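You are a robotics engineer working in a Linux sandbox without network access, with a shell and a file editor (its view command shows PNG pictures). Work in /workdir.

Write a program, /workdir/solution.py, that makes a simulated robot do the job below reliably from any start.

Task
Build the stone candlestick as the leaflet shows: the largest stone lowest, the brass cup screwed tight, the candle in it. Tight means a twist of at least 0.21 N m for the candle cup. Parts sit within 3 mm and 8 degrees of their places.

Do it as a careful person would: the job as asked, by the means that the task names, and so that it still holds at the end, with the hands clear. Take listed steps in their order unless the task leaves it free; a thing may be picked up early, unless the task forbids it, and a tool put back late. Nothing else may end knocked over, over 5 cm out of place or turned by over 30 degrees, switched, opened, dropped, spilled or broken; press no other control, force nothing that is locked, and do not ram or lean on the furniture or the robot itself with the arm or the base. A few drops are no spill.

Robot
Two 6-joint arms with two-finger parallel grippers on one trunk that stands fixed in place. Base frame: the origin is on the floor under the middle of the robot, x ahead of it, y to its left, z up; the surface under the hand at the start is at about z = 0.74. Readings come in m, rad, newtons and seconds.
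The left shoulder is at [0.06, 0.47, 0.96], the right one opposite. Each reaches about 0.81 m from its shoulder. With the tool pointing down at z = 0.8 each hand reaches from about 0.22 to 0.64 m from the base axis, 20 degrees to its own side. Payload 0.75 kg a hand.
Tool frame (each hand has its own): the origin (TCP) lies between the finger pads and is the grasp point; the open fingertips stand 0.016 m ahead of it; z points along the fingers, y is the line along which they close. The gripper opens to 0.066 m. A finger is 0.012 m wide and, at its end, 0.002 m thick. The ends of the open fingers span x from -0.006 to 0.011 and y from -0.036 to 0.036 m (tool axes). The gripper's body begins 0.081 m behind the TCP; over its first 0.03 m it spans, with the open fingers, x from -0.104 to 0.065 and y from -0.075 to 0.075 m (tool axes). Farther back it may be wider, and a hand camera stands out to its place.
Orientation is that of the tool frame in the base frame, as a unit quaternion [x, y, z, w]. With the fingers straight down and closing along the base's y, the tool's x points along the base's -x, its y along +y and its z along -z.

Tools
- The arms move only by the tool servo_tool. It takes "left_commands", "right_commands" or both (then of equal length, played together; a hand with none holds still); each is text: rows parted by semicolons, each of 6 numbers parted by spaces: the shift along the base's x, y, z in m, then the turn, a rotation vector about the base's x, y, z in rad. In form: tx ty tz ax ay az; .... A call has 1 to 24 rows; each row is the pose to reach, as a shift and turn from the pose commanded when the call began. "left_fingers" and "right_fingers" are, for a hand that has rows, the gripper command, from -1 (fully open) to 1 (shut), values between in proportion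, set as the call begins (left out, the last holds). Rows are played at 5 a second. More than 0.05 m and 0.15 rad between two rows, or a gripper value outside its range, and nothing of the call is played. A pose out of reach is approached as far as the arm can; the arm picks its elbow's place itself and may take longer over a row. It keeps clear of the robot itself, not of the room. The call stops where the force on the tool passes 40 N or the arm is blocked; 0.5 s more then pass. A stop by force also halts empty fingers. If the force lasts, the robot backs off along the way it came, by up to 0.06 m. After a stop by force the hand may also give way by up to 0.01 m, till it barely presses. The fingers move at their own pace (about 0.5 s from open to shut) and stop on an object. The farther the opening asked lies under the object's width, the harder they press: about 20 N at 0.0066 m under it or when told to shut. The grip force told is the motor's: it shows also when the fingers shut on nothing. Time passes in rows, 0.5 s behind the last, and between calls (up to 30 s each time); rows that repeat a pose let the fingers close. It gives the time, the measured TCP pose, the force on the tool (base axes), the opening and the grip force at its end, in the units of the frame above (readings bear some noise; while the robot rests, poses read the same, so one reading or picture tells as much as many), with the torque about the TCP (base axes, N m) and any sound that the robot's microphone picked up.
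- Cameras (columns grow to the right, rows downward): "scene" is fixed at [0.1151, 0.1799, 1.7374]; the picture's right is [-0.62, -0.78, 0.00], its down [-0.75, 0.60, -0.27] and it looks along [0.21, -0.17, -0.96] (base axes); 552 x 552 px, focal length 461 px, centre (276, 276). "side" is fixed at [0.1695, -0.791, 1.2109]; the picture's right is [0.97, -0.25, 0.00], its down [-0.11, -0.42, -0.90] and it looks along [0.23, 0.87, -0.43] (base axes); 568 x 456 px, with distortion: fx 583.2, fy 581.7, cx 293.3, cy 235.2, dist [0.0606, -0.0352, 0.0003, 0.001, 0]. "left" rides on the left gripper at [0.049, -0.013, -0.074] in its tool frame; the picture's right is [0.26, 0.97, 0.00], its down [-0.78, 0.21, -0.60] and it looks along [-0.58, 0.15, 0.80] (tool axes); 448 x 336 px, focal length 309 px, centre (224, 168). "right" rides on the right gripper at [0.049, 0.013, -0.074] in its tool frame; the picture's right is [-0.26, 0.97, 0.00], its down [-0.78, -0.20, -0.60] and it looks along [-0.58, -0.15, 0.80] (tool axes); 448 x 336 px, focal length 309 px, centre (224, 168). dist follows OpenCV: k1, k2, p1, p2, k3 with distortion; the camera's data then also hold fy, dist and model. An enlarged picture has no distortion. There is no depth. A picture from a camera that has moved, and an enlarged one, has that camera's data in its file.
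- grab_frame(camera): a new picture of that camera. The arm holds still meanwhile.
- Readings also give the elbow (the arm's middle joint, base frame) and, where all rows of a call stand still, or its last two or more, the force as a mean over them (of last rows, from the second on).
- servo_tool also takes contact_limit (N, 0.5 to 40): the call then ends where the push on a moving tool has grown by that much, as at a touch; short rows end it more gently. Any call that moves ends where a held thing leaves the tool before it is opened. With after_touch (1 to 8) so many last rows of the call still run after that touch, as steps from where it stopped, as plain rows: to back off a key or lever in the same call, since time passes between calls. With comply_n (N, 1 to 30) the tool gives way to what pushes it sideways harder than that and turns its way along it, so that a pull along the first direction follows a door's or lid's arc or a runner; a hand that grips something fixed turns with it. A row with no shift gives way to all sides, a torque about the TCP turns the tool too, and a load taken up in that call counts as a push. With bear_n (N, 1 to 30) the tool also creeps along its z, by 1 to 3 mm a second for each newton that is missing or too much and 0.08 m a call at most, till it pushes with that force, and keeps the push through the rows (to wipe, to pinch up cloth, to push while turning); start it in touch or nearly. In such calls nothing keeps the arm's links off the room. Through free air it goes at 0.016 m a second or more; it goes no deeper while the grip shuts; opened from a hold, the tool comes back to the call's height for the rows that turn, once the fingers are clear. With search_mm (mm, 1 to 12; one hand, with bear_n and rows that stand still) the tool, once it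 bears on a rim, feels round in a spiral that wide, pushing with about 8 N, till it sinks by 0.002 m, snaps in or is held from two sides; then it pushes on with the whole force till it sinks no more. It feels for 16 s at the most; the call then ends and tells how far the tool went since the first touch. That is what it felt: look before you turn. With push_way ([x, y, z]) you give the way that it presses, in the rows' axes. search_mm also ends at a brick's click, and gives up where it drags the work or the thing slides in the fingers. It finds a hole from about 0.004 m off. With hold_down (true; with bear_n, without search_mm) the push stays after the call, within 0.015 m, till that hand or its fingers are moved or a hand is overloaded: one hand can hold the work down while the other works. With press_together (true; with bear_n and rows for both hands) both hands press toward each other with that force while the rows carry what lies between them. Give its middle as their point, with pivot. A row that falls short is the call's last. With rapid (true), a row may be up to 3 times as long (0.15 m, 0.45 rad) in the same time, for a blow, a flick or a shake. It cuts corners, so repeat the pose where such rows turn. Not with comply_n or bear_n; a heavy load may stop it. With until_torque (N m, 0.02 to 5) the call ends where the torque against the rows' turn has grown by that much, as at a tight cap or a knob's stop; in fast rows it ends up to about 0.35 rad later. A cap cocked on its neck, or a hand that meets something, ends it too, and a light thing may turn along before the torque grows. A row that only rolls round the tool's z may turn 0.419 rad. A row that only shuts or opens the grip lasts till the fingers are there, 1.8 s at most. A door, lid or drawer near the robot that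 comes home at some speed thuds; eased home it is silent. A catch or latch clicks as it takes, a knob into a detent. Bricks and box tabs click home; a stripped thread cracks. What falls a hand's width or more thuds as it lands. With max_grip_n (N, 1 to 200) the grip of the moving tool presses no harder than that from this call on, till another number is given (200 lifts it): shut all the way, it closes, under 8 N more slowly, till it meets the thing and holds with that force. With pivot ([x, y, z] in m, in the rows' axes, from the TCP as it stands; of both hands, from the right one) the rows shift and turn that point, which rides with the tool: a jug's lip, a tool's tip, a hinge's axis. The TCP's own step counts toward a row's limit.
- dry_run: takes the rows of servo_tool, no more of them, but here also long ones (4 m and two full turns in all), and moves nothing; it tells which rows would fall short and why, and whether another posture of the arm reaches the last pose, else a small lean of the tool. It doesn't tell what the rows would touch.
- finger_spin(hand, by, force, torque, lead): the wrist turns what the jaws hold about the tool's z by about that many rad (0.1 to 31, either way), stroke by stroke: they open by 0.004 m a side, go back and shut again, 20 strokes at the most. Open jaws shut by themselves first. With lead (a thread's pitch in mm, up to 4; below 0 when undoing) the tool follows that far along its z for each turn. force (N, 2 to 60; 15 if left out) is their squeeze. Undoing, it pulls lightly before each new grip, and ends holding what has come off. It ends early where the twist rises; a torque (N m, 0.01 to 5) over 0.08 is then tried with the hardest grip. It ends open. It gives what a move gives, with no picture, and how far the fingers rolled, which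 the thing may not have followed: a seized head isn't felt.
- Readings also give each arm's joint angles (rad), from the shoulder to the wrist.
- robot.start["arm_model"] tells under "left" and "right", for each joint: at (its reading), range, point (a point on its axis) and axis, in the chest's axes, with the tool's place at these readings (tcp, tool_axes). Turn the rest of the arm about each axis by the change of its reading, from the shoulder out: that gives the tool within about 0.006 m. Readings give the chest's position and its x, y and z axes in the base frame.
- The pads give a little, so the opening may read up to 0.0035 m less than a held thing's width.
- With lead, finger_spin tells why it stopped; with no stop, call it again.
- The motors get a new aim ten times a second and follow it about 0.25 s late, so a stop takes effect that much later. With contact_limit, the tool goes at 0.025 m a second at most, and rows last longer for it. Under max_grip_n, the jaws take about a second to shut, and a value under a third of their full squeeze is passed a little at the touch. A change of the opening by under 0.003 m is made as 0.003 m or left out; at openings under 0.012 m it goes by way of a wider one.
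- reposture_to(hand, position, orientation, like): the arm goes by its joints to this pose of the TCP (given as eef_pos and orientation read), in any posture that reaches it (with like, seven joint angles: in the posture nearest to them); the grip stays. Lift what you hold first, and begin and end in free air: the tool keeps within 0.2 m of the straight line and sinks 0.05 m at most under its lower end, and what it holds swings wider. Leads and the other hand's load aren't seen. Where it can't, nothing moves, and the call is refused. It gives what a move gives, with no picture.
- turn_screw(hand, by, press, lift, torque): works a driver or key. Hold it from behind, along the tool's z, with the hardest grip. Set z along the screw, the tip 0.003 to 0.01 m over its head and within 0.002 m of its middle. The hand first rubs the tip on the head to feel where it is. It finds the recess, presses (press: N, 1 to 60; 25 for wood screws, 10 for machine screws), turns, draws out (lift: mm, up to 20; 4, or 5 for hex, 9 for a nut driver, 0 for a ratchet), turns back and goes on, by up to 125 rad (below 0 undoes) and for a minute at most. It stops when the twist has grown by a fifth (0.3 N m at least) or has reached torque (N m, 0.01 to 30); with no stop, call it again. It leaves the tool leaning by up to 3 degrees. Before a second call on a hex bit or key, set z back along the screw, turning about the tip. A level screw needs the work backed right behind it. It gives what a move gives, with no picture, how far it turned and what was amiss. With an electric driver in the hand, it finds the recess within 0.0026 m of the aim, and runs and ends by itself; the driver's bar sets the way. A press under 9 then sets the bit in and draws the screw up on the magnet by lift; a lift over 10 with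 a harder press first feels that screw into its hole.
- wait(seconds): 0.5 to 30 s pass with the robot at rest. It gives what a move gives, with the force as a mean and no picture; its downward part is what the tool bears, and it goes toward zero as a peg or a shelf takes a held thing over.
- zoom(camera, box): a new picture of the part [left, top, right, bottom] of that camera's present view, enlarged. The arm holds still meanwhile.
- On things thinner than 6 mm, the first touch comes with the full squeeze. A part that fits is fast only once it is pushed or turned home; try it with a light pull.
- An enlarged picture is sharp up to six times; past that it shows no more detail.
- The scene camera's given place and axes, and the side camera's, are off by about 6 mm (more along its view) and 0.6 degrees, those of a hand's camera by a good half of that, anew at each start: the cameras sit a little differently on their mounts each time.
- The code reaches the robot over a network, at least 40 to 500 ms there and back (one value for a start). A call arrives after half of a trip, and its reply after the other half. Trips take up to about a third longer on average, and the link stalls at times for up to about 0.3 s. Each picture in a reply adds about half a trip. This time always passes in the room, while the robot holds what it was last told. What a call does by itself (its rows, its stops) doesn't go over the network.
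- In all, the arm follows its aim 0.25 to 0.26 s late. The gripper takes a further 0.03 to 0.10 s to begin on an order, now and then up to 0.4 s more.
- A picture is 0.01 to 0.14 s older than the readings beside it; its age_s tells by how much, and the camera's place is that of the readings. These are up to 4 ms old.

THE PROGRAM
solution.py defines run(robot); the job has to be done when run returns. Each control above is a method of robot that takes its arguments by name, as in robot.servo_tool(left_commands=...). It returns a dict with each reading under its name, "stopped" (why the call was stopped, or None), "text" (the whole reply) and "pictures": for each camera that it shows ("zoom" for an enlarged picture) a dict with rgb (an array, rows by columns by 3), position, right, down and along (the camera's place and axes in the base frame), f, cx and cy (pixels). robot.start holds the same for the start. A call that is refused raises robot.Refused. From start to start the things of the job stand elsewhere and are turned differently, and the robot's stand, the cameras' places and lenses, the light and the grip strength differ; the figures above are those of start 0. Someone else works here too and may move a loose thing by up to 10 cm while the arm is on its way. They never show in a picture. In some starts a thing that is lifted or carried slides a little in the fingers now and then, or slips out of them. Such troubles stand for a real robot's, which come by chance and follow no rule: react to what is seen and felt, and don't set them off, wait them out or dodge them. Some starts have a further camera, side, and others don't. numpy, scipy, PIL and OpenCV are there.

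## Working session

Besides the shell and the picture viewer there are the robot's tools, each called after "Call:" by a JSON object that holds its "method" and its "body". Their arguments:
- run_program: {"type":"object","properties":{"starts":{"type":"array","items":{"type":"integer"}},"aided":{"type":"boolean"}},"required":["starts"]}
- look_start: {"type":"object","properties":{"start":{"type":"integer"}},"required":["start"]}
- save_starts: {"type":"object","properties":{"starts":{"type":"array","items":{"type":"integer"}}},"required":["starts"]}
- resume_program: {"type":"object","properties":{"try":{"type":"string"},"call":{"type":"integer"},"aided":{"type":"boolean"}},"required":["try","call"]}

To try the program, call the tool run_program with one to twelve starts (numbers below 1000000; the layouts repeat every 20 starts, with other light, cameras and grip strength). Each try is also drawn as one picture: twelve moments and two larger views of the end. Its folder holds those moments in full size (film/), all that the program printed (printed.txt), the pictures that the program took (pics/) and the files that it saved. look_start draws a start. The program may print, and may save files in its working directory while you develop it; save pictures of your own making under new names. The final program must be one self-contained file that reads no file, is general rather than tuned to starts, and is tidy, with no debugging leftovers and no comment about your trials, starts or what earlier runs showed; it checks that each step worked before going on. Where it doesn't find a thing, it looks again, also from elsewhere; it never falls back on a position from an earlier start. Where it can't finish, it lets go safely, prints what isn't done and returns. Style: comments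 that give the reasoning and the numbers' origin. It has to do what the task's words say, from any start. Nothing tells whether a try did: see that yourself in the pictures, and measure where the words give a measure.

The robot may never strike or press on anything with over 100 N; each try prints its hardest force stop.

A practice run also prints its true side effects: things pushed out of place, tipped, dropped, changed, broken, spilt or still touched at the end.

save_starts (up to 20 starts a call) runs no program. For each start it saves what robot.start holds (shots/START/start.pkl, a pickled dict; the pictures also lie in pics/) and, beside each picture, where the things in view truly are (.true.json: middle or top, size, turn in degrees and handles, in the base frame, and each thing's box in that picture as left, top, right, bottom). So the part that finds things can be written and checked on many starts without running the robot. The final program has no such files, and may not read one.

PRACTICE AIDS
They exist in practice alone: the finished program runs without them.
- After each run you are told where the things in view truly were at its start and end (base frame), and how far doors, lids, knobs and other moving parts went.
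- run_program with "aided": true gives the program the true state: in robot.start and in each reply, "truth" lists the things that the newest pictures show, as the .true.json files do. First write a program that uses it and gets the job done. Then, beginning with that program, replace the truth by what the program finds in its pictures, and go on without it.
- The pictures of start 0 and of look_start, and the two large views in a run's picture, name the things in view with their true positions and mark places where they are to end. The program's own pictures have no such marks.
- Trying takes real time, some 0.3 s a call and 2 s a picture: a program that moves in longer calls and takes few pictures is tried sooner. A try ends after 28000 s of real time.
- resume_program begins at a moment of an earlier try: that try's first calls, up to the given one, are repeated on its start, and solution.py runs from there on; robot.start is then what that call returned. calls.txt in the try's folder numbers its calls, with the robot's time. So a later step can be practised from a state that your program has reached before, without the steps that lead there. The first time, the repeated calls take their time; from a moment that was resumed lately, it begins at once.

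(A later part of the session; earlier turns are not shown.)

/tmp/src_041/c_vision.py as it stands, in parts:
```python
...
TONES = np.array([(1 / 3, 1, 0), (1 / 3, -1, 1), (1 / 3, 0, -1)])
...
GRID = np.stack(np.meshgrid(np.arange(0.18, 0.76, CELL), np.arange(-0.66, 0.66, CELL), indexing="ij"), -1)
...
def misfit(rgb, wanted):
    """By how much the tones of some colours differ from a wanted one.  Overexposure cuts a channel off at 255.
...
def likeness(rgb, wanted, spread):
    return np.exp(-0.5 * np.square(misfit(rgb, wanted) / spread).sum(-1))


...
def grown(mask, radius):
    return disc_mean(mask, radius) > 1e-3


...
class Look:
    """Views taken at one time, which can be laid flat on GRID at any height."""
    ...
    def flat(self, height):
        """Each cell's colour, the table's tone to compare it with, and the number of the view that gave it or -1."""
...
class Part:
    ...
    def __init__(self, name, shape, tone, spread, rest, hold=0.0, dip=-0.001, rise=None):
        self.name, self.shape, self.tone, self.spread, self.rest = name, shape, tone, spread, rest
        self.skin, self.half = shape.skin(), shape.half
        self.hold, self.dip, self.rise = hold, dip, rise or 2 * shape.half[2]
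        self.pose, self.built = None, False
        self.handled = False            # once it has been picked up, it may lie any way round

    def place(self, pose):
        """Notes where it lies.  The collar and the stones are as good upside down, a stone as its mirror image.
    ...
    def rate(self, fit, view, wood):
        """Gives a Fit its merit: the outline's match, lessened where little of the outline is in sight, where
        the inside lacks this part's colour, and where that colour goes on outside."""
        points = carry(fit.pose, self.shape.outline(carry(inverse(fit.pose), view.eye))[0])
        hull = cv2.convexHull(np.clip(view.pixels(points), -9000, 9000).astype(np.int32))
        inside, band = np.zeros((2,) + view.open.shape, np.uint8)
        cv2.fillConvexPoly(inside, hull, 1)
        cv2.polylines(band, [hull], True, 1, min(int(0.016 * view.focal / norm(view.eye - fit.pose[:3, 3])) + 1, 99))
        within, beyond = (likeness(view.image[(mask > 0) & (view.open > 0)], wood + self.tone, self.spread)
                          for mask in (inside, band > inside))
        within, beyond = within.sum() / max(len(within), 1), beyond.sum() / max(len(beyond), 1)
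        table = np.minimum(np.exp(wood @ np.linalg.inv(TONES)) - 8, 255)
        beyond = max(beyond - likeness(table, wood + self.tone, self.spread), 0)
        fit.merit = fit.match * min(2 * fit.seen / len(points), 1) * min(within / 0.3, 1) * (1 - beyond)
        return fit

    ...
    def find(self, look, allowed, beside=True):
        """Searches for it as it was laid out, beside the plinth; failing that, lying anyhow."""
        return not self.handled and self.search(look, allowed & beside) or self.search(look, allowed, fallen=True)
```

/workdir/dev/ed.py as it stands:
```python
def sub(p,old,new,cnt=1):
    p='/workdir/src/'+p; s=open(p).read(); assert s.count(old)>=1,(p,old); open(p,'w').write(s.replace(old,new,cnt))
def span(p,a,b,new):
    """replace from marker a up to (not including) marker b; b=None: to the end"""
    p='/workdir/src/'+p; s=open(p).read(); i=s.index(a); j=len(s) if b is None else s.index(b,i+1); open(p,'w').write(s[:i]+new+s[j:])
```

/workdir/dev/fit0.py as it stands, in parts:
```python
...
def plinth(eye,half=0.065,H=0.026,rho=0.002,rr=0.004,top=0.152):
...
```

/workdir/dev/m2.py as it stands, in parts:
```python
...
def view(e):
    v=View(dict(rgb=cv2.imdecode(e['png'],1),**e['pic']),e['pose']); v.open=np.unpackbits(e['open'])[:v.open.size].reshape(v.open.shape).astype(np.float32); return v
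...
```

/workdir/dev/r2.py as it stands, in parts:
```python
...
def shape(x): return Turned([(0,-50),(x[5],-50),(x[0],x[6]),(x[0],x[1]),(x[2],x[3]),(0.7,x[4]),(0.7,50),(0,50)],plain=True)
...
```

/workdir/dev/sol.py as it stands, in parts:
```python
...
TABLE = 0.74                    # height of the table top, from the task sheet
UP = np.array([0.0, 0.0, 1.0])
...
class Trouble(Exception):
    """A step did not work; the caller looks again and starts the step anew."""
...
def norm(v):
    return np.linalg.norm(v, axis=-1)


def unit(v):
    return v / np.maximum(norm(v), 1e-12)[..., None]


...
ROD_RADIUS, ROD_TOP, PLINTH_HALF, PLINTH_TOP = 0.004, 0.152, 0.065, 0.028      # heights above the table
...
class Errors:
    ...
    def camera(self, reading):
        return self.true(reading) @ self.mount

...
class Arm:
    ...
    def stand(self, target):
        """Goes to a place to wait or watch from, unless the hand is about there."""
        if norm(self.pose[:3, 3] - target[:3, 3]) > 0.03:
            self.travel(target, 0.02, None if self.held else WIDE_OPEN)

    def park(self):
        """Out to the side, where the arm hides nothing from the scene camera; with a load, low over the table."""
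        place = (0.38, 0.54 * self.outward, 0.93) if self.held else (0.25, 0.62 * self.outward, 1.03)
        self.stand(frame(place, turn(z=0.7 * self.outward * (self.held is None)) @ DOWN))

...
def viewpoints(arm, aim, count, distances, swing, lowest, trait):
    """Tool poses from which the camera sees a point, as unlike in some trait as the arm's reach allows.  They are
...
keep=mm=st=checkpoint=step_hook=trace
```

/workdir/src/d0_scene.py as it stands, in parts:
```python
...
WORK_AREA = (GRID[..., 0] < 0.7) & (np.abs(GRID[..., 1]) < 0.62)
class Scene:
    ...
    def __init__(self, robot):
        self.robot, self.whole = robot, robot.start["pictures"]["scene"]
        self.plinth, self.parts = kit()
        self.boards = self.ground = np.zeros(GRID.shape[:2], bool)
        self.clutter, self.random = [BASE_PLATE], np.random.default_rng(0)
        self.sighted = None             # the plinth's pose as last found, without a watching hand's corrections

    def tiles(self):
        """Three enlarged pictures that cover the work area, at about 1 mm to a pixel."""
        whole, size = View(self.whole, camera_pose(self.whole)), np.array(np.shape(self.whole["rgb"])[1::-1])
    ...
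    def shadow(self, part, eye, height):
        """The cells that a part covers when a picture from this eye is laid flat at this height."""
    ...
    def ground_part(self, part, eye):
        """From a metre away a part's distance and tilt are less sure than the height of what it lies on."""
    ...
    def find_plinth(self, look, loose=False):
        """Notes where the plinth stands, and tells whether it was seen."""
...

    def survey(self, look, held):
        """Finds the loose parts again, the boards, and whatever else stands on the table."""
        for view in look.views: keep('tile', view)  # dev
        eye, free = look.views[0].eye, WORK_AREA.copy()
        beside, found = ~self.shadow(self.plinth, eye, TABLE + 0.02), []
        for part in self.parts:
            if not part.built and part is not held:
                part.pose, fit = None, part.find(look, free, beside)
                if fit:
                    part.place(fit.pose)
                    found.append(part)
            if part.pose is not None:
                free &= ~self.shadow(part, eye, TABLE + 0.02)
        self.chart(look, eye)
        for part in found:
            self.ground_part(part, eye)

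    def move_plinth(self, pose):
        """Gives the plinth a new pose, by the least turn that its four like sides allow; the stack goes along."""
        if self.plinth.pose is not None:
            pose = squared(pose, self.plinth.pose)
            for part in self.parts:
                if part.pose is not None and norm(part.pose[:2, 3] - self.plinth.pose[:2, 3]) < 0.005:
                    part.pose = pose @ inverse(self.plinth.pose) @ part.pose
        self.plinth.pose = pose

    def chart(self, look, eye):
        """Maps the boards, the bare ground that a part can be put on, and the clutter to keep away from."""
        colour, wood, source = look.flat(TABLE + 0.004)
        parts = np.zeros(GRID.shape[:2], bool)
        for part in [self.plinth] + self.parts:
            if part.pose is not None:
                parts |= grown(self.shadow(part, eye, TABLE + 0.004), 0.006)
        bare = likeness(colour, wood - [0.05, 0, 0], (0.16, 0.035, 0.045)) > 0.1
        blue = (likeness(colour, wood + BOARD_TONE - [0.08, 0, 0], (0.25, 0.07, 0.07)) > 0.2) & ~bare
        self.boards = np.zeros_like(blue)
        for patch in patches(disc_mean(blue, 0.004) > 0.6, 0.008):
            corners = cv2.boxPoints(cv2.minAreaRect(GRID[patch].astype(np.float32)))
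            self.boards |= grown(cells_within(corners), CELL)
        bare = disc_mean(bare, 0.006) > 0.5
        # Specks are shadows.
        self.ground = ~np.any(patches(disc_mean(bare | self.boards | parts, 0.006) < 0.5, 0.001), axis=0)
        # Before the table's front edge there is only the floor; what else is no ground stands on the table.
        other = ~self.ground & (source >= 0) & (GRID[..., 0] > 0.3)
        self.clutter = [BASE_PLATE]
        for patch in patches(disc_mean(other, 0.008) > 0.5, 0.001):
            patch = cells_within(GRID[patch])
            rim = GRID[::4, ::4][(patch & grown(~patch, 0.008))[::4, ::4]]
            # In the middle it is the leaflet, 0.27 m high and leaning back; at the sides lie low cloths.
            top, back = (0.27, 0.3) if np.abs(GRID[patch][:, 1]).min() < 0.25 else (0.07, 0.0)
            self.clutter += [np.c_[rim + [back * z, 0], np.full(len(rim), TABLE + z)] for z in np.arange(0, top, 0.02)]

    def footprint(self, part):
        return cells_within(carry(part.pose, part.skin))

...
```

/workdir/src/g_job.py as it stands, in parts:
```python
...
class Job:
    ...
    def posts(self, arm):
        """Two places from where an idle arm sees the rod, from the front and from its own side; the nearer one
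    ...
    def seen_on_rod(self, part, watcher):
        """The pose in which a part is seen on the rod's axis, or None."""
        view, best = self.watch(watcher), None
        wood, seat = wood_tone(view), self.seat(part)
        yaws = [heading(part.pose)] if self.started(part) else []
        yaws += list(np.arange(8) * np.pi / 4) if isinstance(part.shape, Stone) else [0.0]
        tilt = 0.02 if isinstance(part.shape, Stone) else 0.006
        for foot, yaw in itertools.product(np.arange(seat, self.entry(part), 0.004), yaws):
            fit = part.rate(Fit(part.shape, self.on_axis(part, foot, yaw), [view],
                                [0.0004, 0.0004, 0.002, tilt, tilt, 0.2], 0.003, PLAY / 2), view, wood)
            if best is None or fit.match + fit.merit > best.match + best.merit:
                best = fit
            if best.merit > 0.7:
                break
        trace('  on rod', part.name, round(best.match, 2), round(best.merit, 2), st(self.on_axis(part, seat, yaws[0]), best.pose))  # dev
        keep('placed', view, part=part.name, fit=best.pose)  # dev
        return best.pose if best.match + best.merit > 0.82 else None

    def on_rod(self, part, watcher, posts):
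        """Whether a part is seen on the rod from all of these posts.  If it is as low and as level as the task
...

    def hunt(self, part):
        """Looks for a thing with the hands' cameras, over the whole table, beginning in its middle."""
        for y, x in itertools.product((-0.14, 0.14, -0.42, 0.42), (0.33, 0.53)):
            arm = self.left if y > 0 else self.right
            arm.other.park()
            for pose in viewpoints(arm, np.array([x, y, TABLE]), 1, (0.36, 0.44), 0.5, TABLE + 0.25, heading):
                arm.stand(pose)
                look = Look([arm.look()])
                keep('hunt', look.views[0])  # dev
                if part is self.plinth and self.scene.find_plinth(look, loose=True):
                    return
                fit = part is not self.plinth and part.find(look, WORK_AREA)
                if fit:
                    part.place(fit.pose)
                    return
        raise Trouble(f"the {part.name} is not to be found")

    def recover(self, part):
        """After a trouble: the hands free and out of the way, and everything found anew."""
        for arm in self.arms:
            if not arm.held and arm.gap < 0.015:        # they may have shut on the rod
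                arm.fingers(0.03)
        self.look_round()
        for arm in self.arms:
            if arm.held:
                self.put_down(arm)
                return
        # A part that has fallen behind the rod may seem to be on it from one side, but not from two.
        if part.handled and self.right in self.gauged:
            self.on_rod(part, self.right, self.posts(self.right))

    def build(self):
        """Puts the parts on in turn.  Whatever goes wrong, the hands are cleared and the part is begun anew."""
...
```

```bash
cd /workdir; cat src/a_geometry.py | sed -n 1,103p; cat src/e_gauge.py; cat dev/kd.py
```

```text
"""Builds the stone candlestick.

The scene camera says roughly where the parts lie.  Everything fine is done with the hand cameras, by laying a
known outline of a part on the edges in a picture.  The plinth, seen from several sides, is also the gauge that
takes the joints' errors out of each arm's readings.  Each part is looked at, taken, measured again as it sits in
the fingers, brought over the rod and let down; then it is checked that it is on.

Poses are 4 x 4 matrices; lengths are in metres and angles in radians.
"""
import contextlib
import copy
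import itertools

import cv2
import numpy as np
from scipy.linalg import block_diag
from scipy.optimize import least_squares
from scipy.spatial.transform import Rotation

TABLE = 0.74                    # height of the table top, from the task sheet
UP = np.array([0.0, 0.0, 1.0])
DOWN = np.diag([-1.0, 1.0, -1.0])       # the tool's axes with the fingers down and the camera toward the robot


class Trouble(Exception):
    """A step did not work; the caller looks again and starts the step anew."""


# ------------------------------------------------------------------------------------------------- geometry

def norm(v):
    return np.linalg.norm(v, axis=-1)


def unit(v):
    return v / np.maximum(norm(v), 1e-12)[..., None]


def wrap(angle):
    return (angle + np.pi) % (2 * np.pi) - np.pi


def turn(x=0.0, y=0.0, z=0.0):
    """The rotation matrix of a rotation vector."""
    return cv2.Rodrigues(np.array([x, y, z], float))[0]


def turn_of(matrix):
    return Rotation.from_matrix(matrix[:3, :3]).as_rotvec()


def turn_between(a, b):
    """The shortest rotation that takes the direction a to the direction b."""
    axis = np.cross(a, b)
    return turn(*unit(axis) * np.arctan2(norm(axis), np.dot(a, b)))


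def frame(place=(0, 0, 0), axes=np.eye(3)):
    pose = np.eye(4)
    pose[:3, :3], pose[:3, 3] = axes, place
    return pose


def inverse(pose):
    return frame(-pose[:3, :3].T @ pose[:3, 3], pose[:3, :3].T)


def carry(pose, points):
    return np.asarray(points, float) @ pose[:3, :3].T + pose[:3, 3]


def shifted(pose, by):
    return frame(pose[:3, 3] + by, pose[:3, :3])


def nudged(pose, step):
    """The pose shifted by step[:3] and turned about its own origin by step[3:]."""
    return frame(pose[:3, 3] + step[:3], turn(*step[3:]) @ pose[:3, :3])


def step_between(start, end):
    """The step that nudges one pose to the other."""
    return np.r_[end[:3, 3] - start[:3, 3], turn_of(end[:3, :3] @ start[:3, :3].T)]


def heading(pose):
    return np.arctan2(pose[1, 0], pose[0, 0])


def lean(pose):
    """The angle between a pose's z axis and the vertical."""
    return np.arccos(np.clip(pose[2, 2], -1, 1))


def ring(count):
    """Unit vectors round the z axis."""
    angle = (np.arange(count) + 0.5) * 2 * np.pi / count
    return np.c_[np.cos(angle), np.sin(angle), np.zeros(count)]


def least(choices):
    """The choice whose first entry, its cost, is least; None if there is no choice."""
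    return min(choices, key=lambda choice: choice[0], default=None)


# ------------------------------------------------------------------------------------------------- gauging an arm

def aimed(arm, point, distance, axes):
    """The tool's pose with these axes that has a point in the middle of the camera's picture."""
    return frame(point - axes @ carry(arm.errors.mount, UP * distance), axes)


def viewpoints(arm, aim, count, distances, swing, lowest, trait):
    """Tool poses from which the camera sees a point, as unlike in some trait as the arm's reach allows.  They are
    drawn by chance, so a second try looks from elsewhere."""
    obstacles, random, poses = arm.scene.obstacles(), arm.scene.random, []
    for _ in range(80 * count):
        axes = turn(*random.uniform(-0.45, 0.45, 2)) @ turn(z=arm.bearing(aim) + random.uniform(-swing, swing)) @ DOWN
        pose = aimed(arm, aim, random.uniform(*distances), axes)
        if pose[2, 3] > lowest and arm.strain(pose) < 0.8:
            poses.append(pose)
    traits, chosen = np.array([np.ravel(trait(pose)) for pose in poses]), []
    apart = 9 + norm(traits - traits.mean(0)) if poses else np.zeros(0)
    while len(chosen) < count and apart.max(initial=0) > 0:
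        index = apart.argmax()
        if arm.room(poses[index], WIDE_OPEN, obstacles) > 0.03:
            chosen.append(poses[index])
            apart = np.minimum(apart, norm(traits - traits[index]))
        apart[index] = 0
    if len(chosen) < count and distances[1] < 0.45:     # where it is cramped, from further off
        chosen = max(chosen, viewpoints(arm, aim, count, np.multiply(distances, 1.2), swing, lowest, trait), key=len)
    return sorted(chosen, key=lambda pose: arm.chain.angles(pose)[5])


def sight_plinth(plinth, view):
    """The plinth as one picture shows it, when the camera's own pose may be degrees off.  The block is fitted
    first.  That leaves the tilt unsure by a degree or two, so the rod is tried at several."""
    found = plinth.search(Look([view]), norm(GRID - plinth.pose[:2, 3]) < 0.08, loose=True)
    if found is None:
        return None
    doubt, middle = [0.02] * 3 + [0.1] * 3, frame(UP * 0.02)
    block = Fit(Plinth(ROD_TOP), squared(found.pose, plinth.pose), [view], doubt, 0.004).pose
    return max((Fit(plinth.shape, block @ middle @ frame(axes=turn(*tilt)) @ inverse(middle), [view], doubt, 0.002)
                for tilt in np.vstack([np.zeros(3), 0.02 * ring(6)])), key=lambda fit: fit.match)


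def gauge(arm):
    """Finds the arm's errors from pictures of the plinth, which has to stand still through all of them."""
    scene, plinth = arm.scene, arm.scene.plinth
    before, sightings, views = scene.sighted, [], []
    # The hand stays 6 cm over the rod's tip, in case the plinth is moved meanwhile.
    for pose in viewpoints(arm, plinth.pose[:3, 3] + UP * 0.05, 6, (0.24, 0.34), 1.5, TABLE + ROD_TOP + 0.06,
                           lambda pose: arm.chain.angles(pose) * [2, 2, 1, 1.5, 1.5, 0.7]):
        arm.travel(pose, 0.02, WIDE_OPEN)
        view = arm.look()
        views.append(View(dict(rgb=view.rgb, f=view.focal, cx=view.centre[0], cy=view.centre[1]), arm.errors.mount))
        keep('gauge', view, fit=plinth.pose)  # dev
        fit = sight_plinth(plinth, view)
        if fit and fit.match > 0.6:
            sightings.append((view.reading, view.pose, fit))
    arm.park()
    scene.find_plinth(scene.tiles())
    if norm(scene.sighted[:3, 3] - before[:3, 3]) > 0.003:
        raise Trouble("the plinth was moved while the arm was gauged")
    fingers = Fit(Fingers(arm.gap), np.eye(4), views, [0.004] * 3 + [0.008] * 3, 0.008)
    while len(sightings) >= 4 and fingers.match > 0.6:
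        errors, misses = arm.errors.fitted(fingers, sightings, before)
        if misses.max() < 5:        # in standard deviations; a good sighting has 1 to 3
            arm.errors = errors
            trace('gauge', arm.side, misses, np.degrees(arm.errors.values[:6]))  # dev
            return
        sightings.pop(misses.argmax())
    raise Trouble(f"the {arm.side} camera's pictures of the plinth do not agree")
"""kinematic simulation of the recovery of a fallen part: kd.py first last [v]"""
from ks import *
import ks, io, contextlib
from multiprocessing import Pool
PREP=pickle.load(open('/workdir/dev/prepared.pkl','rb'))
def fallen(seed):
    d=PREP[seed%len(PREP)]
    class R: start=d['start']; Refused=KeyError
    job=Job(R()); S[0]=Sim(job); rng=job.rng=np.random.default_rng(seed); sc=job.scene; sc.boards,sc.ground,sc.clutter=d['maps']; job.off=np.zeros(2)
    for p,q in zip([sc.plinth]+sc.parts,d['poses']): p.pose=q
    for a,v in zip(job.arms,d['err']): a.errors=Errors(a.chain,a.errors.told_mount,v); job.gauged[a]=sc.plinth.pose
    k=int(rng.choice([0,1,1,2,2,3,3,4,4,5,6,7,8])); kind=rng.choice(['top','top','beside','lean','any'])
    for p in job.parts[:k]:
        p.pose=job.on_axis(p,job.seat(p),rng.uniform(-3.2,3.2)); p.built=p.handled=True; job.plinth.shape.built=min(job.seat(p)+p.rise-TABLE,ROD_TOP)
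    job.tight=k>7; part=job.parts[k]; part.handled=True; P=job.plinth.pose; part.pose=None
    others=np.any([sc.footprint(p) for p in job.parts[k+1:]]+[~sc.ground],0); block=sc.footprint(job.plinth)
    stack=sc.footprint(job.parts[0]) if k else norm(GRID-P[:2,3])<.005
    if kind=='lean' and k not in (0,1,2,3,4,6): kind='beside'
    for _ in range(3000):
        axes=turn(z=rng.uniform(-3.2,3.2))@(turn(y=np.pi/2) if k>6 else np.eye(3)); part.pose=frame(axes=axes)
        if kind=='top':
            place=carry(P,np.r_[rng.uniform(-1,1,2)*(PLINTH_HALF-.004),0]); part.pose=part.resting(place,TABLE+PLINTH_TOP)
            if not (sc.footprint(part)&(stack|others)).any(): break
        elif kind=='lean':
            side=P@frame(axes=turn(z=rng.integers(4)*np.pi/2)); t=rng.uniform(.35,.9); ax=side[:3,:3]@turn(y=t)@axes; z=TABLE-(part.skin@ax[2]).min(); y=rng.uniform(-.05,.05)
            for x in np.arange(.12,.04,-.001):
                part.pose=frame([*carry(side,np.array([x,y,0]))[:2],z],ax); L=carry(inverse(side),carry(part.pose,part.skin))
                hit=(L[:,0]<PLINTH_HALF)&(L[:,2]<PLINTH_TOP)&(np.abs(L[:,1])<PLINTH_HALF)
                if hit.any(): break
            if L[hit,2].min()>PLINTH_TOP-.004 and L[:,0].min()<PLINTH_HALF-.002 and not (sc.footprint(part)&(stack|others)).any(): break
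        else:
            place=P[:3,3]+np.r_[rng.uniform(-1,1,2)*(.14 if kind=='beside' else np.array([.2,.35])),0]; part.pose=part.resting(place,sc.floor(place)); f=sc.footprint(part)
            if not (f&(block|others)).any() and place[0]>.25 and (kind=='any' or (grown(f,.012)&block).any()): break
    else: return None
    return job,part,kind
def two(seed):
    r=fallen(seed)
    if r is None: return seed,None
    job,part,kind=r; LOG.clear(); t=time.time(); rel=mm((part.pose-job.plinth.pose)[:2,3]); S[0].bad.clear(); im=chart(job.scene); why=''
    for a in job.arms: a.park()
    try: job.fetch(part); ok=True
    except Trouble as e: ok=False; why=str(e)
    c=lambda k:sum(k in l for l in LOG)
    return seed,dict(ok=ok,part=part.name,kind=kind,rel=rel,rake=c(' rake'),down=c('put down'),t=time.time()-t,why=why,bad=S[0].bad[:2],im=im,plinth=job.plinth.pose[:2,3],log=list(LOG))
if __name__=='__main__':
    with Pool() as p: R=[(s,r) for s,r in p.map(two,range(int(sys.argv[1]),int(sys.argv[2])),1) if r]
    pickle.dump(R,open('/tmp/kd.pkl','wb'))
    for kind in ('top','lean','beside','any'):
        for grp in ('stone','other'):
            q=[r for s,r in R if r['kind']==kind and ('stone' in r['part'])==(grp=='stone')]
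            if q: print(kind,grp,'%d/%d'%(sum(r['ok'] for r in q),len(q)),'raked',sum(r['rake']>0 for r in q),'maxt %.0f'%max(r['t'] for r in q),'touch',sum(bool(r['bad']) for r in q))
    F=[(s,r) for s,r in R if not r['ok']]; ims=[]
    for s,r in F[:24]:
        i,j=cell_of(r['plinth']); im=np.pad(r['im'],((100,100),(100,100),(0,0))); i,j=GRID.shape[0]-1-i+100,GRID.shape[1]-1-j+100
        im=cv2.resize(im[i-100:i+100,j-100:j+100],(300,300),interpolation=0); cv2.putText(im,'%d %s %s r%d'%(s,r['part'][:5],r['kind'],r['rake']),(2,14),0,.5,(0,0,255),1); ims.append(im)
    if len(sys.argv)>3: print('\n'.join('%d %s %s %s rake %d down %d %s'%(s,r['part'],r['kind'],r['rel'],r['rake'],r['down'],r['why'][:24]) for s,r in F))
    while len(ims)%6 or not ims: ims.append(np.zeros((300,300,3),np.uint8))
    cv2.imwrite('/tmp/a.png',np.vstack([np.hstack(ims[i:i+6]) for i in range(0,len(ims),6)]))
```

```bash
cd /workdir; cat > /tmp/e1.py <<'EOF'
import sys; sys.path.insert(0,'/workdir/dev')
from ed import *
span('c_vision.py','        within, beyond = (likeness(view.image[(mask > 0)','        fit.merit = fit.match * min(2','''        inner, outer = (view.image[(mask > 0) & (view.open > 0)] for mask in (inside, band > inside))
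        wanted, spread = wood + self.tone, self.spread
        within = likeness(inner, wanted, spread).sum() / max(len(inner), 1)
        # A stone is of one colour.  Going by the one that is seen tells even the black stone from the slate.
        if isinstance(self.shape, Stone) and within > 0.3:
            wanted, spread = wanted + np.median(misfit(inner, wanted), 0), np.minimum(spread, 0.15)
        table = np.minimum(np.exp(wood @ np.linalg.inv(TONES)) - 8, 255)
        beyond = max(likeness(outer, wanted, spread).sum() / max(len(outer), 1) - likeness(table, wanted, spread), 0)
''')
EOF
cd dev; export OMP_NUM_THREADS=1; cp -r ../src /tmp/src_043; python3 m3.py 043 stone > /tmp/m3_old.txt; python3 /tmp/e1.py; python3 build.py; python3 m3.py 043 stone > /tmp/m3_new.txt; cut -c1-200 /tmp/m3_old.txt | grep -v "err [0-9] "; echo; cut -c1-200 /tmp/m3_new.txt | grep -v "err [0-9] "; cat sv2.py | head -40
```

```text
2010 lines
441 209 grey stone [346. 209.  12.] 0 err None None ['red stone']
443 632 black stone [44. 30. 37.] 0 err None None []
444 639 black stone [26. 40. 43.] 37 err 300 0.54 ['tan stone', 'collar']
445 583 black stone [39. 52. 37.] 0 err 255 0.57 ['tan stone', 'collar']
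448 155 grey stone [-249.  130. -667.] 90 err 632 0.56 []
black stone [0.9, 0.92, 0.94, 0.94, 0.95, 0.95, 0.95, 0.96, 0.97]
grey stone [0.69, 0.73, 0.75, 0.77, 0.81, 0.89, 0.9, 0.91, 0.93, 0.94]
red stone [0.78, 0.85, 0.87, 0.88, 0.91, 0.92, 0.93, 0.94, 0.94, 0.97]
tan stone [0.67, 0.76, 0.76, 0.81, 0.82, 0.82, 0.83, 0.83, 0.83, 0.84, 0.94, 0.95]
white stone [0.71, 0.77, 0.83, 0.9, 0.91, 0.92, 0.93, 0.93, 0.94, 0.95, 0.95, 0.95]
58 92

441 209 grey stone [346. 209.  12.] 0 err None None ['red stone']
444 639 black stone [26. 40. 43.] 37 err 393 0.59 ['tan stone', 'collar']
448 155 grey stone [-249.  130. -667.] 90 err 632 0.56 []
black stone [0.53, 0.68, 0.9, 0.92, 0.94, 0.95, 0.95, 0.95, 0.96, 0.97, 0.97]
grey stone [0.67, 0.73, 0.75, 0.76, 0.81, 0.89, 0.9, 0.91, 0.93, 0.94]
red stone [0.78, 0.85, 0.87, 0.88, 0.92, 0.93, 0.93, 0.94, 0.95, 0.97]
tan stone [0.67, 0.76, 0.76, 0.81, 0.81, 0.82, 0.83, 0.83, 0.83, 0.84, 0.94, 0.95]
white stone [0.71, 0.77, 0.83, 0.9, 0.92, 0.92, 0.93, 0.93, 0.94, 0.95, 0.95, 0.95]
58 93
import sys,time,importlib
from data import *
S=importlib.import_module(sys.argv[1]); gains=[float(g) for g in sys.argv[2].split(',')]
class Rb: pass
for gain in gains:
  bad=0; ims=[]; t0=time.time()
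  for s in range(20):
    T=[e for e in LOG(s) if e.get('tag') in('tile','scene')]; tr=truth(T[0]); off=None; o=''
    w=np.exp(S.wood_tone(S.View(T[2]['pic'],S.camera_pose(T[2]['pic'])))[0])-8
    k=gain/w if gain else 1
    pics=[dict(e['pic'],rgb=np.clip(e['pic']['rgb']*k,0,255).astype(np.uint8)) for e in T[1:]]
    look=S.Look([S.View(p,S.camera_pose(p)) for p in pics])
    rb=Rb(); rb.start=dict(pictures=dict(scene=T[0]['pic'])); sc=S.Scene(rb)
    if not sc.find_plinth(look): print(gain,s,'no plinth'); bad+=10; continue
    sc.survey(look,None)
    for p in [sc.plinth]+sc.parts:
        k=p.name.replace(' stone','').replace('drip ','')
        if p.pose is None: o+=f' {k}:NONE'; bad+=1; continue
        d=(p.pose[:2,3]-tr[k]['centre'][:2])*1000
        if off is None: off=d
        e=S.norm(d-off)
        if e>14: o+=f' {k}: e{e:.0f}'; bad+=1
    if o: print(gain,s,o)
    im=np.full(sc.boards.shape+(3,),170.); im[sc.boards]*=[.7,.8,1.2]; im[~sc.ground]*=[.6,1.2,.6]; im[S.cell_of(np.vstack(sc.clutter))]=(255,0,0); im[sc.taken(None)]=60; ims.append(np.clip(im,0,255).astype(np.uint8)[::-1,::-1])
  print('gain',gain,'bad',bad,f'{time.time()-t0:.0f}s'); mont(ims,4,f'/tmp/sv_{sys.argv[1]}_{int(gain)}.png',0.6)
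```

```bash
cd /workdir; for p in grey white red tan black collar drip cup candle; do echo $p $(cat runs/034_*/trace.txt runs/040_*/trace.txt runs/029_*/trace.txt | grep "on rod $p" | sed 's/.*on rod [a-z ]*//' | awk '{print $1"/"$2}' | sort | head -8); done
```

```text
grey 0.35/0.15 0.38/0.14 0.42/0.1 0.45/0.2 0.47/0.1 0.61/0.6 0.62/0.6 0.63/0.62
white 0.46/0.2 0.74/0.74 0.84/0.84 0.85/0.73 0.85/0.84 0.85/0.85 0.86/0.86 0.87/0.87
red 0.47/0.21 0.77/0.76 0.77/0.77 0.77/0.77 0.79/0.79 0.79/0.79 0.8/0.8 0.8/0.8
tan 0.43/0.15 0.47/0.09 0.8/0.8 0.8/0.8 0.82/0.59 0.82/0.78 0.84/0.84 0.84/0.84
black 0.32/0.0 0.42/0.08 0.44/0.0 0.44/0.01 0.75/0.75 0.78/0.78 0.78/0.78 0.79/0.79
collar 0.76/0.43 0.76/0.75 0.77/0.71 0.79/0.22 0.79/0.55 0.79/0.73 0.8/0.8 0.81/0.23
drip 0.66/0.66 0.67/0.67 0.67/0.67 0.68/0.68 0.68/0.68 0.69/0.68 0.69/0.68 0.69/0.68
cup 0.28/0.11 0.31/0.12 0.39/0.14 0.65/0.51 0.68/0.5 0.68/0.5 0.69/0.5 0.69/0.5
candle 0.73/0.73 0.79/0.79 0.79/0.79 0.79/0.79 0.79/0.79 0.8/0.8 0.8/0.8 0.81/0.81
```

```bash
cd /workdir; cat > /tmp/e2.py <<'EOF'
import sys; sys.path.insert(0,'/workdir/dev')
from ed import *
# (b)
sub('c_vision.py','''        self.handled = False            # once it has been picked up, it may lie any way round
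''','''        self.handled = False            # once it has been picked up, it may lie any way round
        self.missed = np.zeros(GRID.shape[:2])      # how often a close look at each cell has failed to show it
''')
sub('f_hand.py','''        part.place(fit.pose)
    raise Trouble(f"the {part.name} is not where it was")
''','''        part.place(fit.pose)
    part.missed += norm(GRID - part.pose[:2, 3]) < 0.02
    raise Trouble(f"the {part.name} is not where it was")
''')
sub('d0_scene.py','''        self.sighted = None             # the plinth's pose as last found, without a watching hand's corrections
''','''        self.sighted = None             # the plinth's pose as last found, without a watching hand's corrections
        self.look = None                # the pictures of the last survey
        self.clear = None               # all that has been seen to be ground; no part is sought on the cloths
''')
span('d0_scene.py','    def survey(self','    def move_plinth','''    def survey(self, look, held):
        """Finds the loose parts again, the boards, and whatever else stands on the table."""
        for view in look.views: keep('tile', view)  # dev
        self.look, eye, found = look, look.views[0].eye, []
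        free = WORK_AREA & (self.clear is None or self.clear)
        beside = ~self.shadow(self.plinth, eye, TABLE + 0.02)
        for part in self.parts:
            if not part.built and part is not held:
                part.pose, fit = None, part.find(look, free & (part.missed < 2), beside)
                if fit:
                    part.place(fit.pose)
                    found.append(part)
            if part.pose is not None:
                free &= ~self.shadow(part, eye, TABLE + 0.02)
        self.chart()
        for part in found:
            self.ground_part(part, eye)

''')
sub('d0_scene.py','''    def chart(self, look, eye):
        """Maps the boards, the bare ground that a part can be put on, and the clutter to keep away from."""
        colour, wood, source = look.flat(TABLE + 0.004)
''','''    def chart(self):
        """Maps the boards, the bare ground that a part can be put on, and the clutter to keep away from."""
        (colour, wood, source), eye = self.look.flat(TABLE + 0.004), self.look.views[0].eye
''')
sub('d0_scene.py','''        # Before the table's front edge''','''        if all(part.pose is not None for part in self.parts):
            self.clear = grown(self.ground, 0.01) | (self.clear is not None and self.clear)
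        # Before the table's front edge''')
sub('d0_scene.py','''    def footprint(self, part):''','''    def in_line_with_rod(self, part):
        """Whether the scene camera sees a part where it would also see it if it were on the rod or in the cup."""
        eye = self.look.views[0].eye
        axis = self.plinth.pose[:3, 3] + np.outer(np.arange(PLINTH_TOP, ROD_TOP + 0.08, 0.004), UP)
        return norm(np.cross(axis - eye, unit(part.pose[:3, 3] - eye))).min() < 0.012

    def footprint(self, part):''')
# (a)
sub('g_job.py','''        return best.pose if best.match + best.merit > 0.82 else None''','''        # An outline laid on the bare rod and the wood's grain matches by up to 0.57.
        return best.pose if best.match > 0.58 and best.match + best.merit > 0.82 else None''')
sub('g_job.py','''        if part.handled and self.right in self.gauged:
            self.on_rod(part, self.right, self.posts(self.right))
''','''        if part.handled and self.right in self.gauged:
            if part.pose is None or self.scene.in_line_with_rod(part):
                self.on_rod(part, self.right, self.posts(self.right))
''')
span('g_job.py','    def hunt(self, part):','    def recover(self','''    def hunt(self, part):
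        """Looks for a thing with the hands' cameras, over the whole table, beginning in its middle.  A part that
        has fallen is first sought round the stack, which may hide it from the scene camera."""
        places = [(self.left if y > 0 else self.right, np.array([x, y, TABLE]))
                  for y, x in itertools.product((-0.14, 0.14, -0.42, 0.42), (0.33, 0.53))]
        for arm, place in [(arm, self.plinth.pose[:3, 3]) for arm in self.arms if part.handled] + places:
            arm.other.park()
            for pose in viewpoints(arm, place, 1, (0.36, 0.44), 0.5, TABLE + 0.25, heading):
                arm.stand(pose)
                look = Look([arm.look()])
                keep('hunt', look.views[0])  # dev
                if part is self.plinth and self.scene.find_plinth(look, loose=True):
                    return
                fit = part is not self.plinth and part.find(look, WORK_AREA)
                if fit:
                    part.place(fit.pose)
                    self.scene.chart()      # till now it was taken for clutter
                    return
        raise Trouble(f"the {part.name} is not to be found")

''')
EOF
python3 /tmp/e2.py; python3 dev/build.py; grep -n "chart(" dev/*.py src/* | grep -v "^dev/sol"; cat dev/ks.py dev/off.py; grep -n "" runs/043_start444/trace.txt | sed -n '/LANDED white/,+40p' | cut -c1-170
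```

```text
2028 lines
dev/h2.py:14:ims=[chart(j.scene),chart(job_at('runs/025_start0',258).scene),chart(job_at('runs/025_start7',290).scene)]
dev/kd.py:39:    job,part,kind=r; LOG.clear(); t=time.time(); rel=mm((part.pose-job.plinth.pose)[:2,3]); S[0].bad.clear(); im=chart(job.scene); why=''
dev/ks.py:112:def chart(sc):
dev/ks.py:128:    if len(sys.argv)>3: print('\n'.join(l[:150] for l in LOG if not l.startswith('  '))); cv2.imwrite('/tmp/a.png',chart(make(seed).scene))
dev/off.py:13:def chart(sc,extra=None):
dev/off.py:28:    mont([chart(scene_of(n)[1]) for n in range(20)],4,'/tmp/a.png',0.85)
dev/p2.py:8:    ims.append(chart(sc,ex))
src/d0_scene.py:79:        self.chart()
src/d0_scene.py:92:    def chart(self):
src/g_job.py:597:                    self.scene.chart()      # till now it was taken for clutter
"""kinematic simulation of the planner on random layouts: ks.py first last"""
import sys,pickle,time,glob,zlib; sys.path.insert(0,'/workdir/dev')
import sol
from sol import *
np.set_printoptions(precision=2,suppress=True,linewidth=200)
LOG=[]
def mm(v): return (np.asarray(v)*1000).round(0)
sol.mm=mm
sol.trace=lambda *a: LOG.append(' '.join(str(x) for x in a))
sol.traceback=__import__('traceback')
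BASES=None
def bases():
    out={}
    for f in sorted(glob.glob('/workdir/runs/0[23][0-9]_start*/ck*.z')):
        run=f.split('/')[-2]; n=int(f.split('ck')[-1][:-2]); s=int(run.split('start')[1])
        if n<12 and int(run[:3])>=25: 
            d=pickle.loads(zlib.decompress(open(f,'rb').read()))
            if all(p is not None for p,b in d['parts']) and not any(b for p,b in d['parts']): out[s%20]=d
    return out
def make(seed):
    global BASES
    BASES=BASES or bases()
    rng=np.random.default_rng(seed); keys=sorted(BASES); d=BASES[keys[seed%len(keys)]]
    class R: start=d['start']; Refused=KeyError
    job=Job(R()); sc=job.scene; boards,ground,clutter=d['maps']
    P=[p for p,b in d['parts']]; fb=np.mean([P[k][:2,3] for k in (6,9)],0)
    by=np.round((np.array([rng.uniform(.35,.49),rng.uniform(-.35,-.15)])-fb)/CELL).astype(int); sh=np.r_[by*CELL,0]
    M=np.float32([[1,0,by[1]],[0,1,by[0]]])
    sc.boards,sc.ground=(cv2.warpAffine(m.astype(np.uint8),M,m.shape[::-1],flags=0,borderMode=cv2.BORDER_REPLICATE)>0 for m in (boards,ground))
    sc.clutter=[clutter[0]]+[c+sh for c in clutter[1:]]
    for p,q in zip([job.plinth]+job.parts,P): p.pose=shifted(q,sh)
    def shuffle(p,r,spin=True):
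        was=p.pose
        for _ in range(50):
            a=rng.uniform(0,6.28); place=was[:3,3]+r*np.sqrt(rng.random())*np.array([np.cos(a),np.sin(a),0])
            p.pose=frame(place,turn(z=rng.uniform(-3,3))); f=sc.footprint(p)
            if p is job.plinth: ok=not (grown(f,.004)&(sc.boards|~sc.ground|sc.taken(p))).any()
            else: ok=not (grown(f,.004)&(~sc.ground|sc.taken(p))).any() and sc.boards[f].std()==0; p.pose=p.resting(place,sc.floor(place))
            if ok and .27<place[0]<.62: return
        p.pose=was
    shuffle(job.plinth,.06)
    for p in job.parts[:5]:
        if rng.random()<.5: shuffle(p,.08)
    if rng.random()<.3: shuffle(job.plinth,.1)
    job.off=rng.normal(0,.01,2); job.rng=rng
    return job
class Sim:
    def __init__(s,job): s.job=job; s.bad=[]; s.calls=0
S=[None]
def servo(self,steps,gap=None,**o):
    S[0].calls+=1; r=self.reading
    if gap is not None: self.gap=gap if gap>0 else (waist(self.held,self.grip[1,:3])[1] if self.held else .007)
    for st in steps:
        p=nudged(r,np.asarray(st)); a=self.chain.angles(p)
        if norm(self.chain.pose(a)[:3,3]-p[:3,3])>.02 or a[4]>2.25 or abs(a[5])>3.06 or abs(a[3])>3.06: S[0].bad.append('limit %s %s %s'%(self.side,mm(p[:3,3]),a))
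    self.reading=self.chain.pose(self.chain.angles(p))
    return {'stopped':None}
Arm.servo=servo
def land(self,target,*a): self.reading=self.errors.reading(target); return True
Arm.land=land; Arm.rise=lambda s,h,st: s.sink(-h,st); Arm.wiggle=lambda *a:None
_travel=Arm.travel
def travel(self,target,within=.004,gap=None):
    rows=[]; f=Arm.follow
    def follow(s,readings,gap=None): rows.extend(readings); f(s,readings,gap)
    Arm.follow=follow
    r0=self.room(self.pose,self.gap,self.scene.obstacles(self.held))
    try: _travel(self,target,within,gap)
    finally: Arm.follow=f
    ob=self.scene.obstacles(self.held); rooms=[self.room(self.errors.true(r),self.gap,ob) for r in rows[::2]]
    if rooms and min(rooms)<=0 and r0>0: S[0].bad.append('touch %s to %s'%(self.side,mm(target[:3,3])))
    oth=self.other; a=self.chain.angles(self.reading)
Arm.travel=travel
def gauge(arm):
    v=viewpoints(arm,arm.scene.plinth.pose[:3,3]+UP*.05,6,(.24,.34),1.5,TABLE+ROD_TOP+.06,lambda pose: arm.chain.angles(pose)*[2,2,1,1.5,1.5,.7])
    if len(v)<5: S[0].bad.append('gauge %s %d views'%(arm.side,len(v)))
    if len(v)<4: raise Trouble('few views')
    for p in v: arm.travel(p,.02,WIDE_OPEN)
    arm.park(); vals=np.zeros(17); vals[:6]=S[0].job.rng.normal(0,1,6)*Errors.usual[:6]*.8 if not arm.errors.values.any() else arm.errors.values[:6]; vals[12:14]=S[0].job.off
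    arm.errors=Errors(arm.chain,arm.errors.told_mount,vals)
sol.gauge=gauge
def examine(arm,part):
    v=viewpoints(arm,part.pose[:3,3],2,(.17,.22),.7,part.pose[2,3]+.06,lambda pose: pose[:3,:3]@arm.errors.mount[:3,2])
    if not v: raise Trouble('no look')
    for p in v: arm.travel(p,.02,WIDE_OPEN)
sol.examine=examine
def grasp(arm,part,grip,across=0):
    t=part.pose@inverse(grip); arm.travel(shifted(t,UP*.03),.008,opening(part,grip)); arm.land(t)
    arm.held,arm.grip,part.pose,part.handled=part,grip,None,True; arm.fingers(0.)
sol.grasp=grasp
sol.in_hand=lambda arm: arm.pose@arm.grip
def sight(self,arm):
    P=self.posts(arm.other)
    if len(P)<2: S[0].bad.append('one post '+arm.other.side)
    for p in P: arm.other.stand(p)
    return np.zeros(3)
Job.sight=sight
def on_rod(self,part,w,posts=None):
    if not self.started(part): return False
    part.built=self.tight or part is not self.cup
    if part.built: part.pose=self.on_axis(part,self.seat(part),heading(part.pose)); self.plinth.shape.built=min(self.seat(part)+part.rise-TABLE,ROD_TOP)
    return True
Job.on_rod=on_rod; Job.stroke=lambda s,a:.4
def look_round(self):
    for a in self.arms: a.park()
Job.look_round=look_round
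def slide(self,spot):
    cost,arm,(before,start,end,after)=self.towing(spot); sol.trace('slide',arm.side,mm(spot))
    if arm not in self.gauged: return self.gauge(arm)
    arm.other.park(); arm.travel(before,gap=WIDE_OPEN); arm.land(after)
    self.scene.move_plinth(shifted(self.plinth.pose,(end-start)[:3,3])); self.look_round()
Job.slide=slide
def chart(sc):
    im=np.full(GRID.shape[:2]+(3,),90,np.uint8); im[sc.ground]=(225,205,170); im[sc.boards]=(130,180,220)
    for p,c in zip([sc.plinth]+sc.parts,[(70,70,70),(130,130,140),(255,255,255),(170,60,50),(170,150,100),(0,0,0),(110,70,40),(200,160,0),(160,120,0),(220,0,40)]):
        if p.pose is not None: im[cells_within(carry(p.pose,p.skin))]=c
    for y in (.47,-.47):
        for r in (.56,.66): im[np.abs(norm(GRID-[.06,y])-r)<.001]=(0,150,0) if r<.6 else (255,0,0)
    return np.ascontiguousarray(im[::-1,::-1,::-1])
def one(seed):
    import io,contextlib
    job=make(seed); S[0]=Sim(job); LOG.clear(); t=time.time(); p0=mm(job.plinth.pose[:2,3]); out=io.StringIO()
    with contextlib.redirect_stdout(out): job.build()
    un=[p.name for p in job.parts if not p.built]; c=lambda k:sum(k in l for l in LOG)
    print(seed,'FAIL '+un[0] if un else 'ok',p0,mm(job.plinth.pose[:2,3]),'down',c('put down'),'rake',c(' rake'),'maxcost',max([float(l.split('cost ')[1].split()[0]) for l in LOG if ' take' in l and 'cost' in l] or [0]),'%.0fs'%(time.time()-t),set(out.getvalue().splitlines()) or '',len(S[0].bad) or '',[b[:70] for b in S[0].bad[:2]] or '',flush=True)
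    return job
if __name__=='__main__':
    for seed in range(int(sys.argv[1]),int(sys.argv[2])): one(seed)
    if len(sys.argv)>3: print('\n'.join(l[:150] for l in LOG if not l.startswith('  '))); cv2.imwrite('/tmp/a.png',chart(make(seed).scene))
"""offline scenes from the data set -> dev/scenes.pkl"""
from data import *
import sol
from sol import *
class Fake:
    def __init__(s,n):
        s.start=pickle.load(open(f'shots/{n}/start.pkl','rb'))
def scene_of(n):
    r=Fake(n); sc=Scene(r); d=pickle.load(open('dev/scenes.pkl','rb'))[n]
    sc.boards,sc.ground,sc.clutter=d['maps']
    for p,q in zip([sc.plinth]+sc.parts,d['poses']): p.pose=q
    return r,sc,[Arm(r,s,sc) for s in ('left','right')]
def chart(sc,extra=None):
    im=np.full(GRID.shape[:2]+(3,),90,np.uint8); im[sc.ground]=(225,205,170); im[sc.boards]=(130,180,220)
    for p,c in zip([sc.plinth]+sc.parts,[(70,70,70),(130,130,140),(255,255,255),(170,60,50),(170,150,100),(0,0,0),(110,70,40),(200,160,0),(160,120,0),(220,0,40)]):
        if p.pose is not None: im[cells_within(carry(p.pose,p.skin))]=c
    for y in (.47,-.47):
        for r in (.56,.66): im[np.abs(norm(GRID-[.06,y])-r)<.001]=(0,150,0) if r<.6 else (255,0,0)
    if extra: extra(im)
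    return np.ascontiguousarray(im[15:240,50:-50][::-1,::-1])
if __name__=='__main__':
    out={}
    for n in range(20):
        L=LOG(n); r=Fake(n); sc=Scene(r); T=[e for e in L if e.get('tag')=='tile']
        sc.tiles=lambda:[View(e['pic'],camera_pose(e['pic'])) for e in T]
        sc.survey(); out[n]=dict(maps=(sc.boards,sc.ground,sc.clutter),poses=[p.pose for p in [sc.plinth]+sc.parts]); print(n,[p.name for p in [sc.plinth]+sc.parts if p.pose is None],end=' ')
    pickle.dump(out,open('dev/scenes.pkl','wb'))
    mont([chart(scene_of(n)[1]) for n in range(20)],4,'/tmp/a.png',0.85)
85:270 LANDED white stone (array([241., -27., 11.]), 180) seen (array([237.2, -26.7, 10.8]), np.float64(0.0))
86:279   examine white stone [0.84 0.79] [4.2 -0.1 -0.7] mm [0.4 -0. 0.8] deg at [614. -74.7 750.1] lean 0.0
87:287   examine white stone [0.82 0.75] [0.1 -0.5 0.1] mm [-0.6 -0. -0.7] deg at [614. -75.2 750.2] lean 0.0
88:287 TROUBLE no hand can take the white stone where it lies 
89:296 survey [372.6 -47.9] missing []
90:300   watch 0.93 [-0.7 -0.4 0.5] mm [0.1 0.1 0.1] deg
91:300   on rod white stone 0.5 0.01 [0. 0. 25.5] mm [0.8 -1.8 71. ] deg
92:300       truth [241. -27. 751.] tilt 180
93:300 LIES white stone (array([241., -27., 11.]), 180) seen (array([237.1, -26.6, 10.8]), np.float64(0.0))
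94:309   examine white stone [0.83 0.75] [4. -0.6 0.2] mm [0.3 -0.1 0.6] deg at [613.8 -75.1 751. ] lean 0.0
95:318   examine white stone [0.87 0.78] [0.3 0.2 -0.9] mm [-0.4 0.3 -0.1] deg at [614.1 -75. 750.1] lean 0.0
96:318 TROUBLE no hand can take the white stone where it lies 
97:327 survey [372.6 -47.9] missing []
98:331   watch 0.94 [-0.2 -0. 0.6] mm [0.1 0.1 0. ] deg
99:331   on rod white stone 0.51 0.01 [-0.9 -0. 5.7] mm [1.9 0.5 134.8] deg
100:331       truth [241. -27. 751.] tilt 180
101:331 LIES white stone (array([241., -27., 11.]), 180) seen (array([237.1, -26.6, 10.8]), np.float64(0.0))
102:341   examine white stone [0.83 0.78] [4.2 -0.1 -0.8] mm [0.3 0.1 0.6] deg at [613.9 -74.7 750. ] lean 0.0
103:349   examine white stone [0.78 0.82] [-0.1 -0.8 -0.6] mm [-0.4 0.2 -0.2] deg at [613.8 -75.5 749.4] lean 0.0
104:349 TROUBLE no hand can take the white stone where it lies 
105:359 survey [372.6 -47.9] missing []
106:363   watch 0.95 [-1. 0.1 1. ] mm [0.1 0.3 -0. ] deg
107:363   on rod white stone 0.55 0.01 [-0. -0.1 25.7] mm [-1.1 -2.1 72.3] deg
108:363       truth [241. -27. 751.] tilt 180
109:363 LIES white stone (array([241., -27., 11.]), 180) seen (array([237.1, -26.6, 10.8]), np.float64(0.0))
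110:373   examine white stone [0.82 0.81] [3.3 -0.6 -2.1] mm [0.4 0.1 0.9] deg at [613.1 -75.2 748.7] lean 0.0
111:382   examine white stone [0.82 0.76] [0.7 0. 1.2] mm [-0.5 -0.1 -0.6] deg at [613.8 -75.2 749.9] lean 0.0
112:382 TROUBLE no hand can take the white stone where it lies 
113:391 survey [372.6 -47.9] missing []
114:395   watch 0.94 [-0. 0.5 0.6] mm [0.1 0.2 -0.1] deg
115:395   on rod white stone 0.53 0.01 [-0.5 -0.1 9.1] mm [1.5 1.5 -13.8] deg
116:395       truth [241. -27. 751.] tilt 180
117:395 LIES white stone (array([241., -27., 11.]), 180) seen (array([237.1, -26.6, 10.8]), np.float64(0.0))
118:405   examine white stone [0.81 0.77] [4.2 -0.2 -0.3] mm [0.3 -0.1 0.6] deg at [614. -74.8 750.5] lean 0.0
119:415   examine white stone [0.81 0.78] [-0.3 0.1 -0.8] mm [-0.3 0.3 -0.2] deg at [613.7 -74.6 749.7] lean 0.0
120:415 TROUBLE no hand can take the white stone where it lies 
121:415 NOT RECOVERED white stone
122:425 survey [372.6 -47.9] missing []
123:425 == red stone
124:436   examine red stone [0.86 0.91] [0.4 -0.9 -0.4] mm [0.3 0.2 -0.3] deg at [334.5 -180.8 749.9] lean 0.0
125:436  take red stone right cost 1.55 slant 17.0
```

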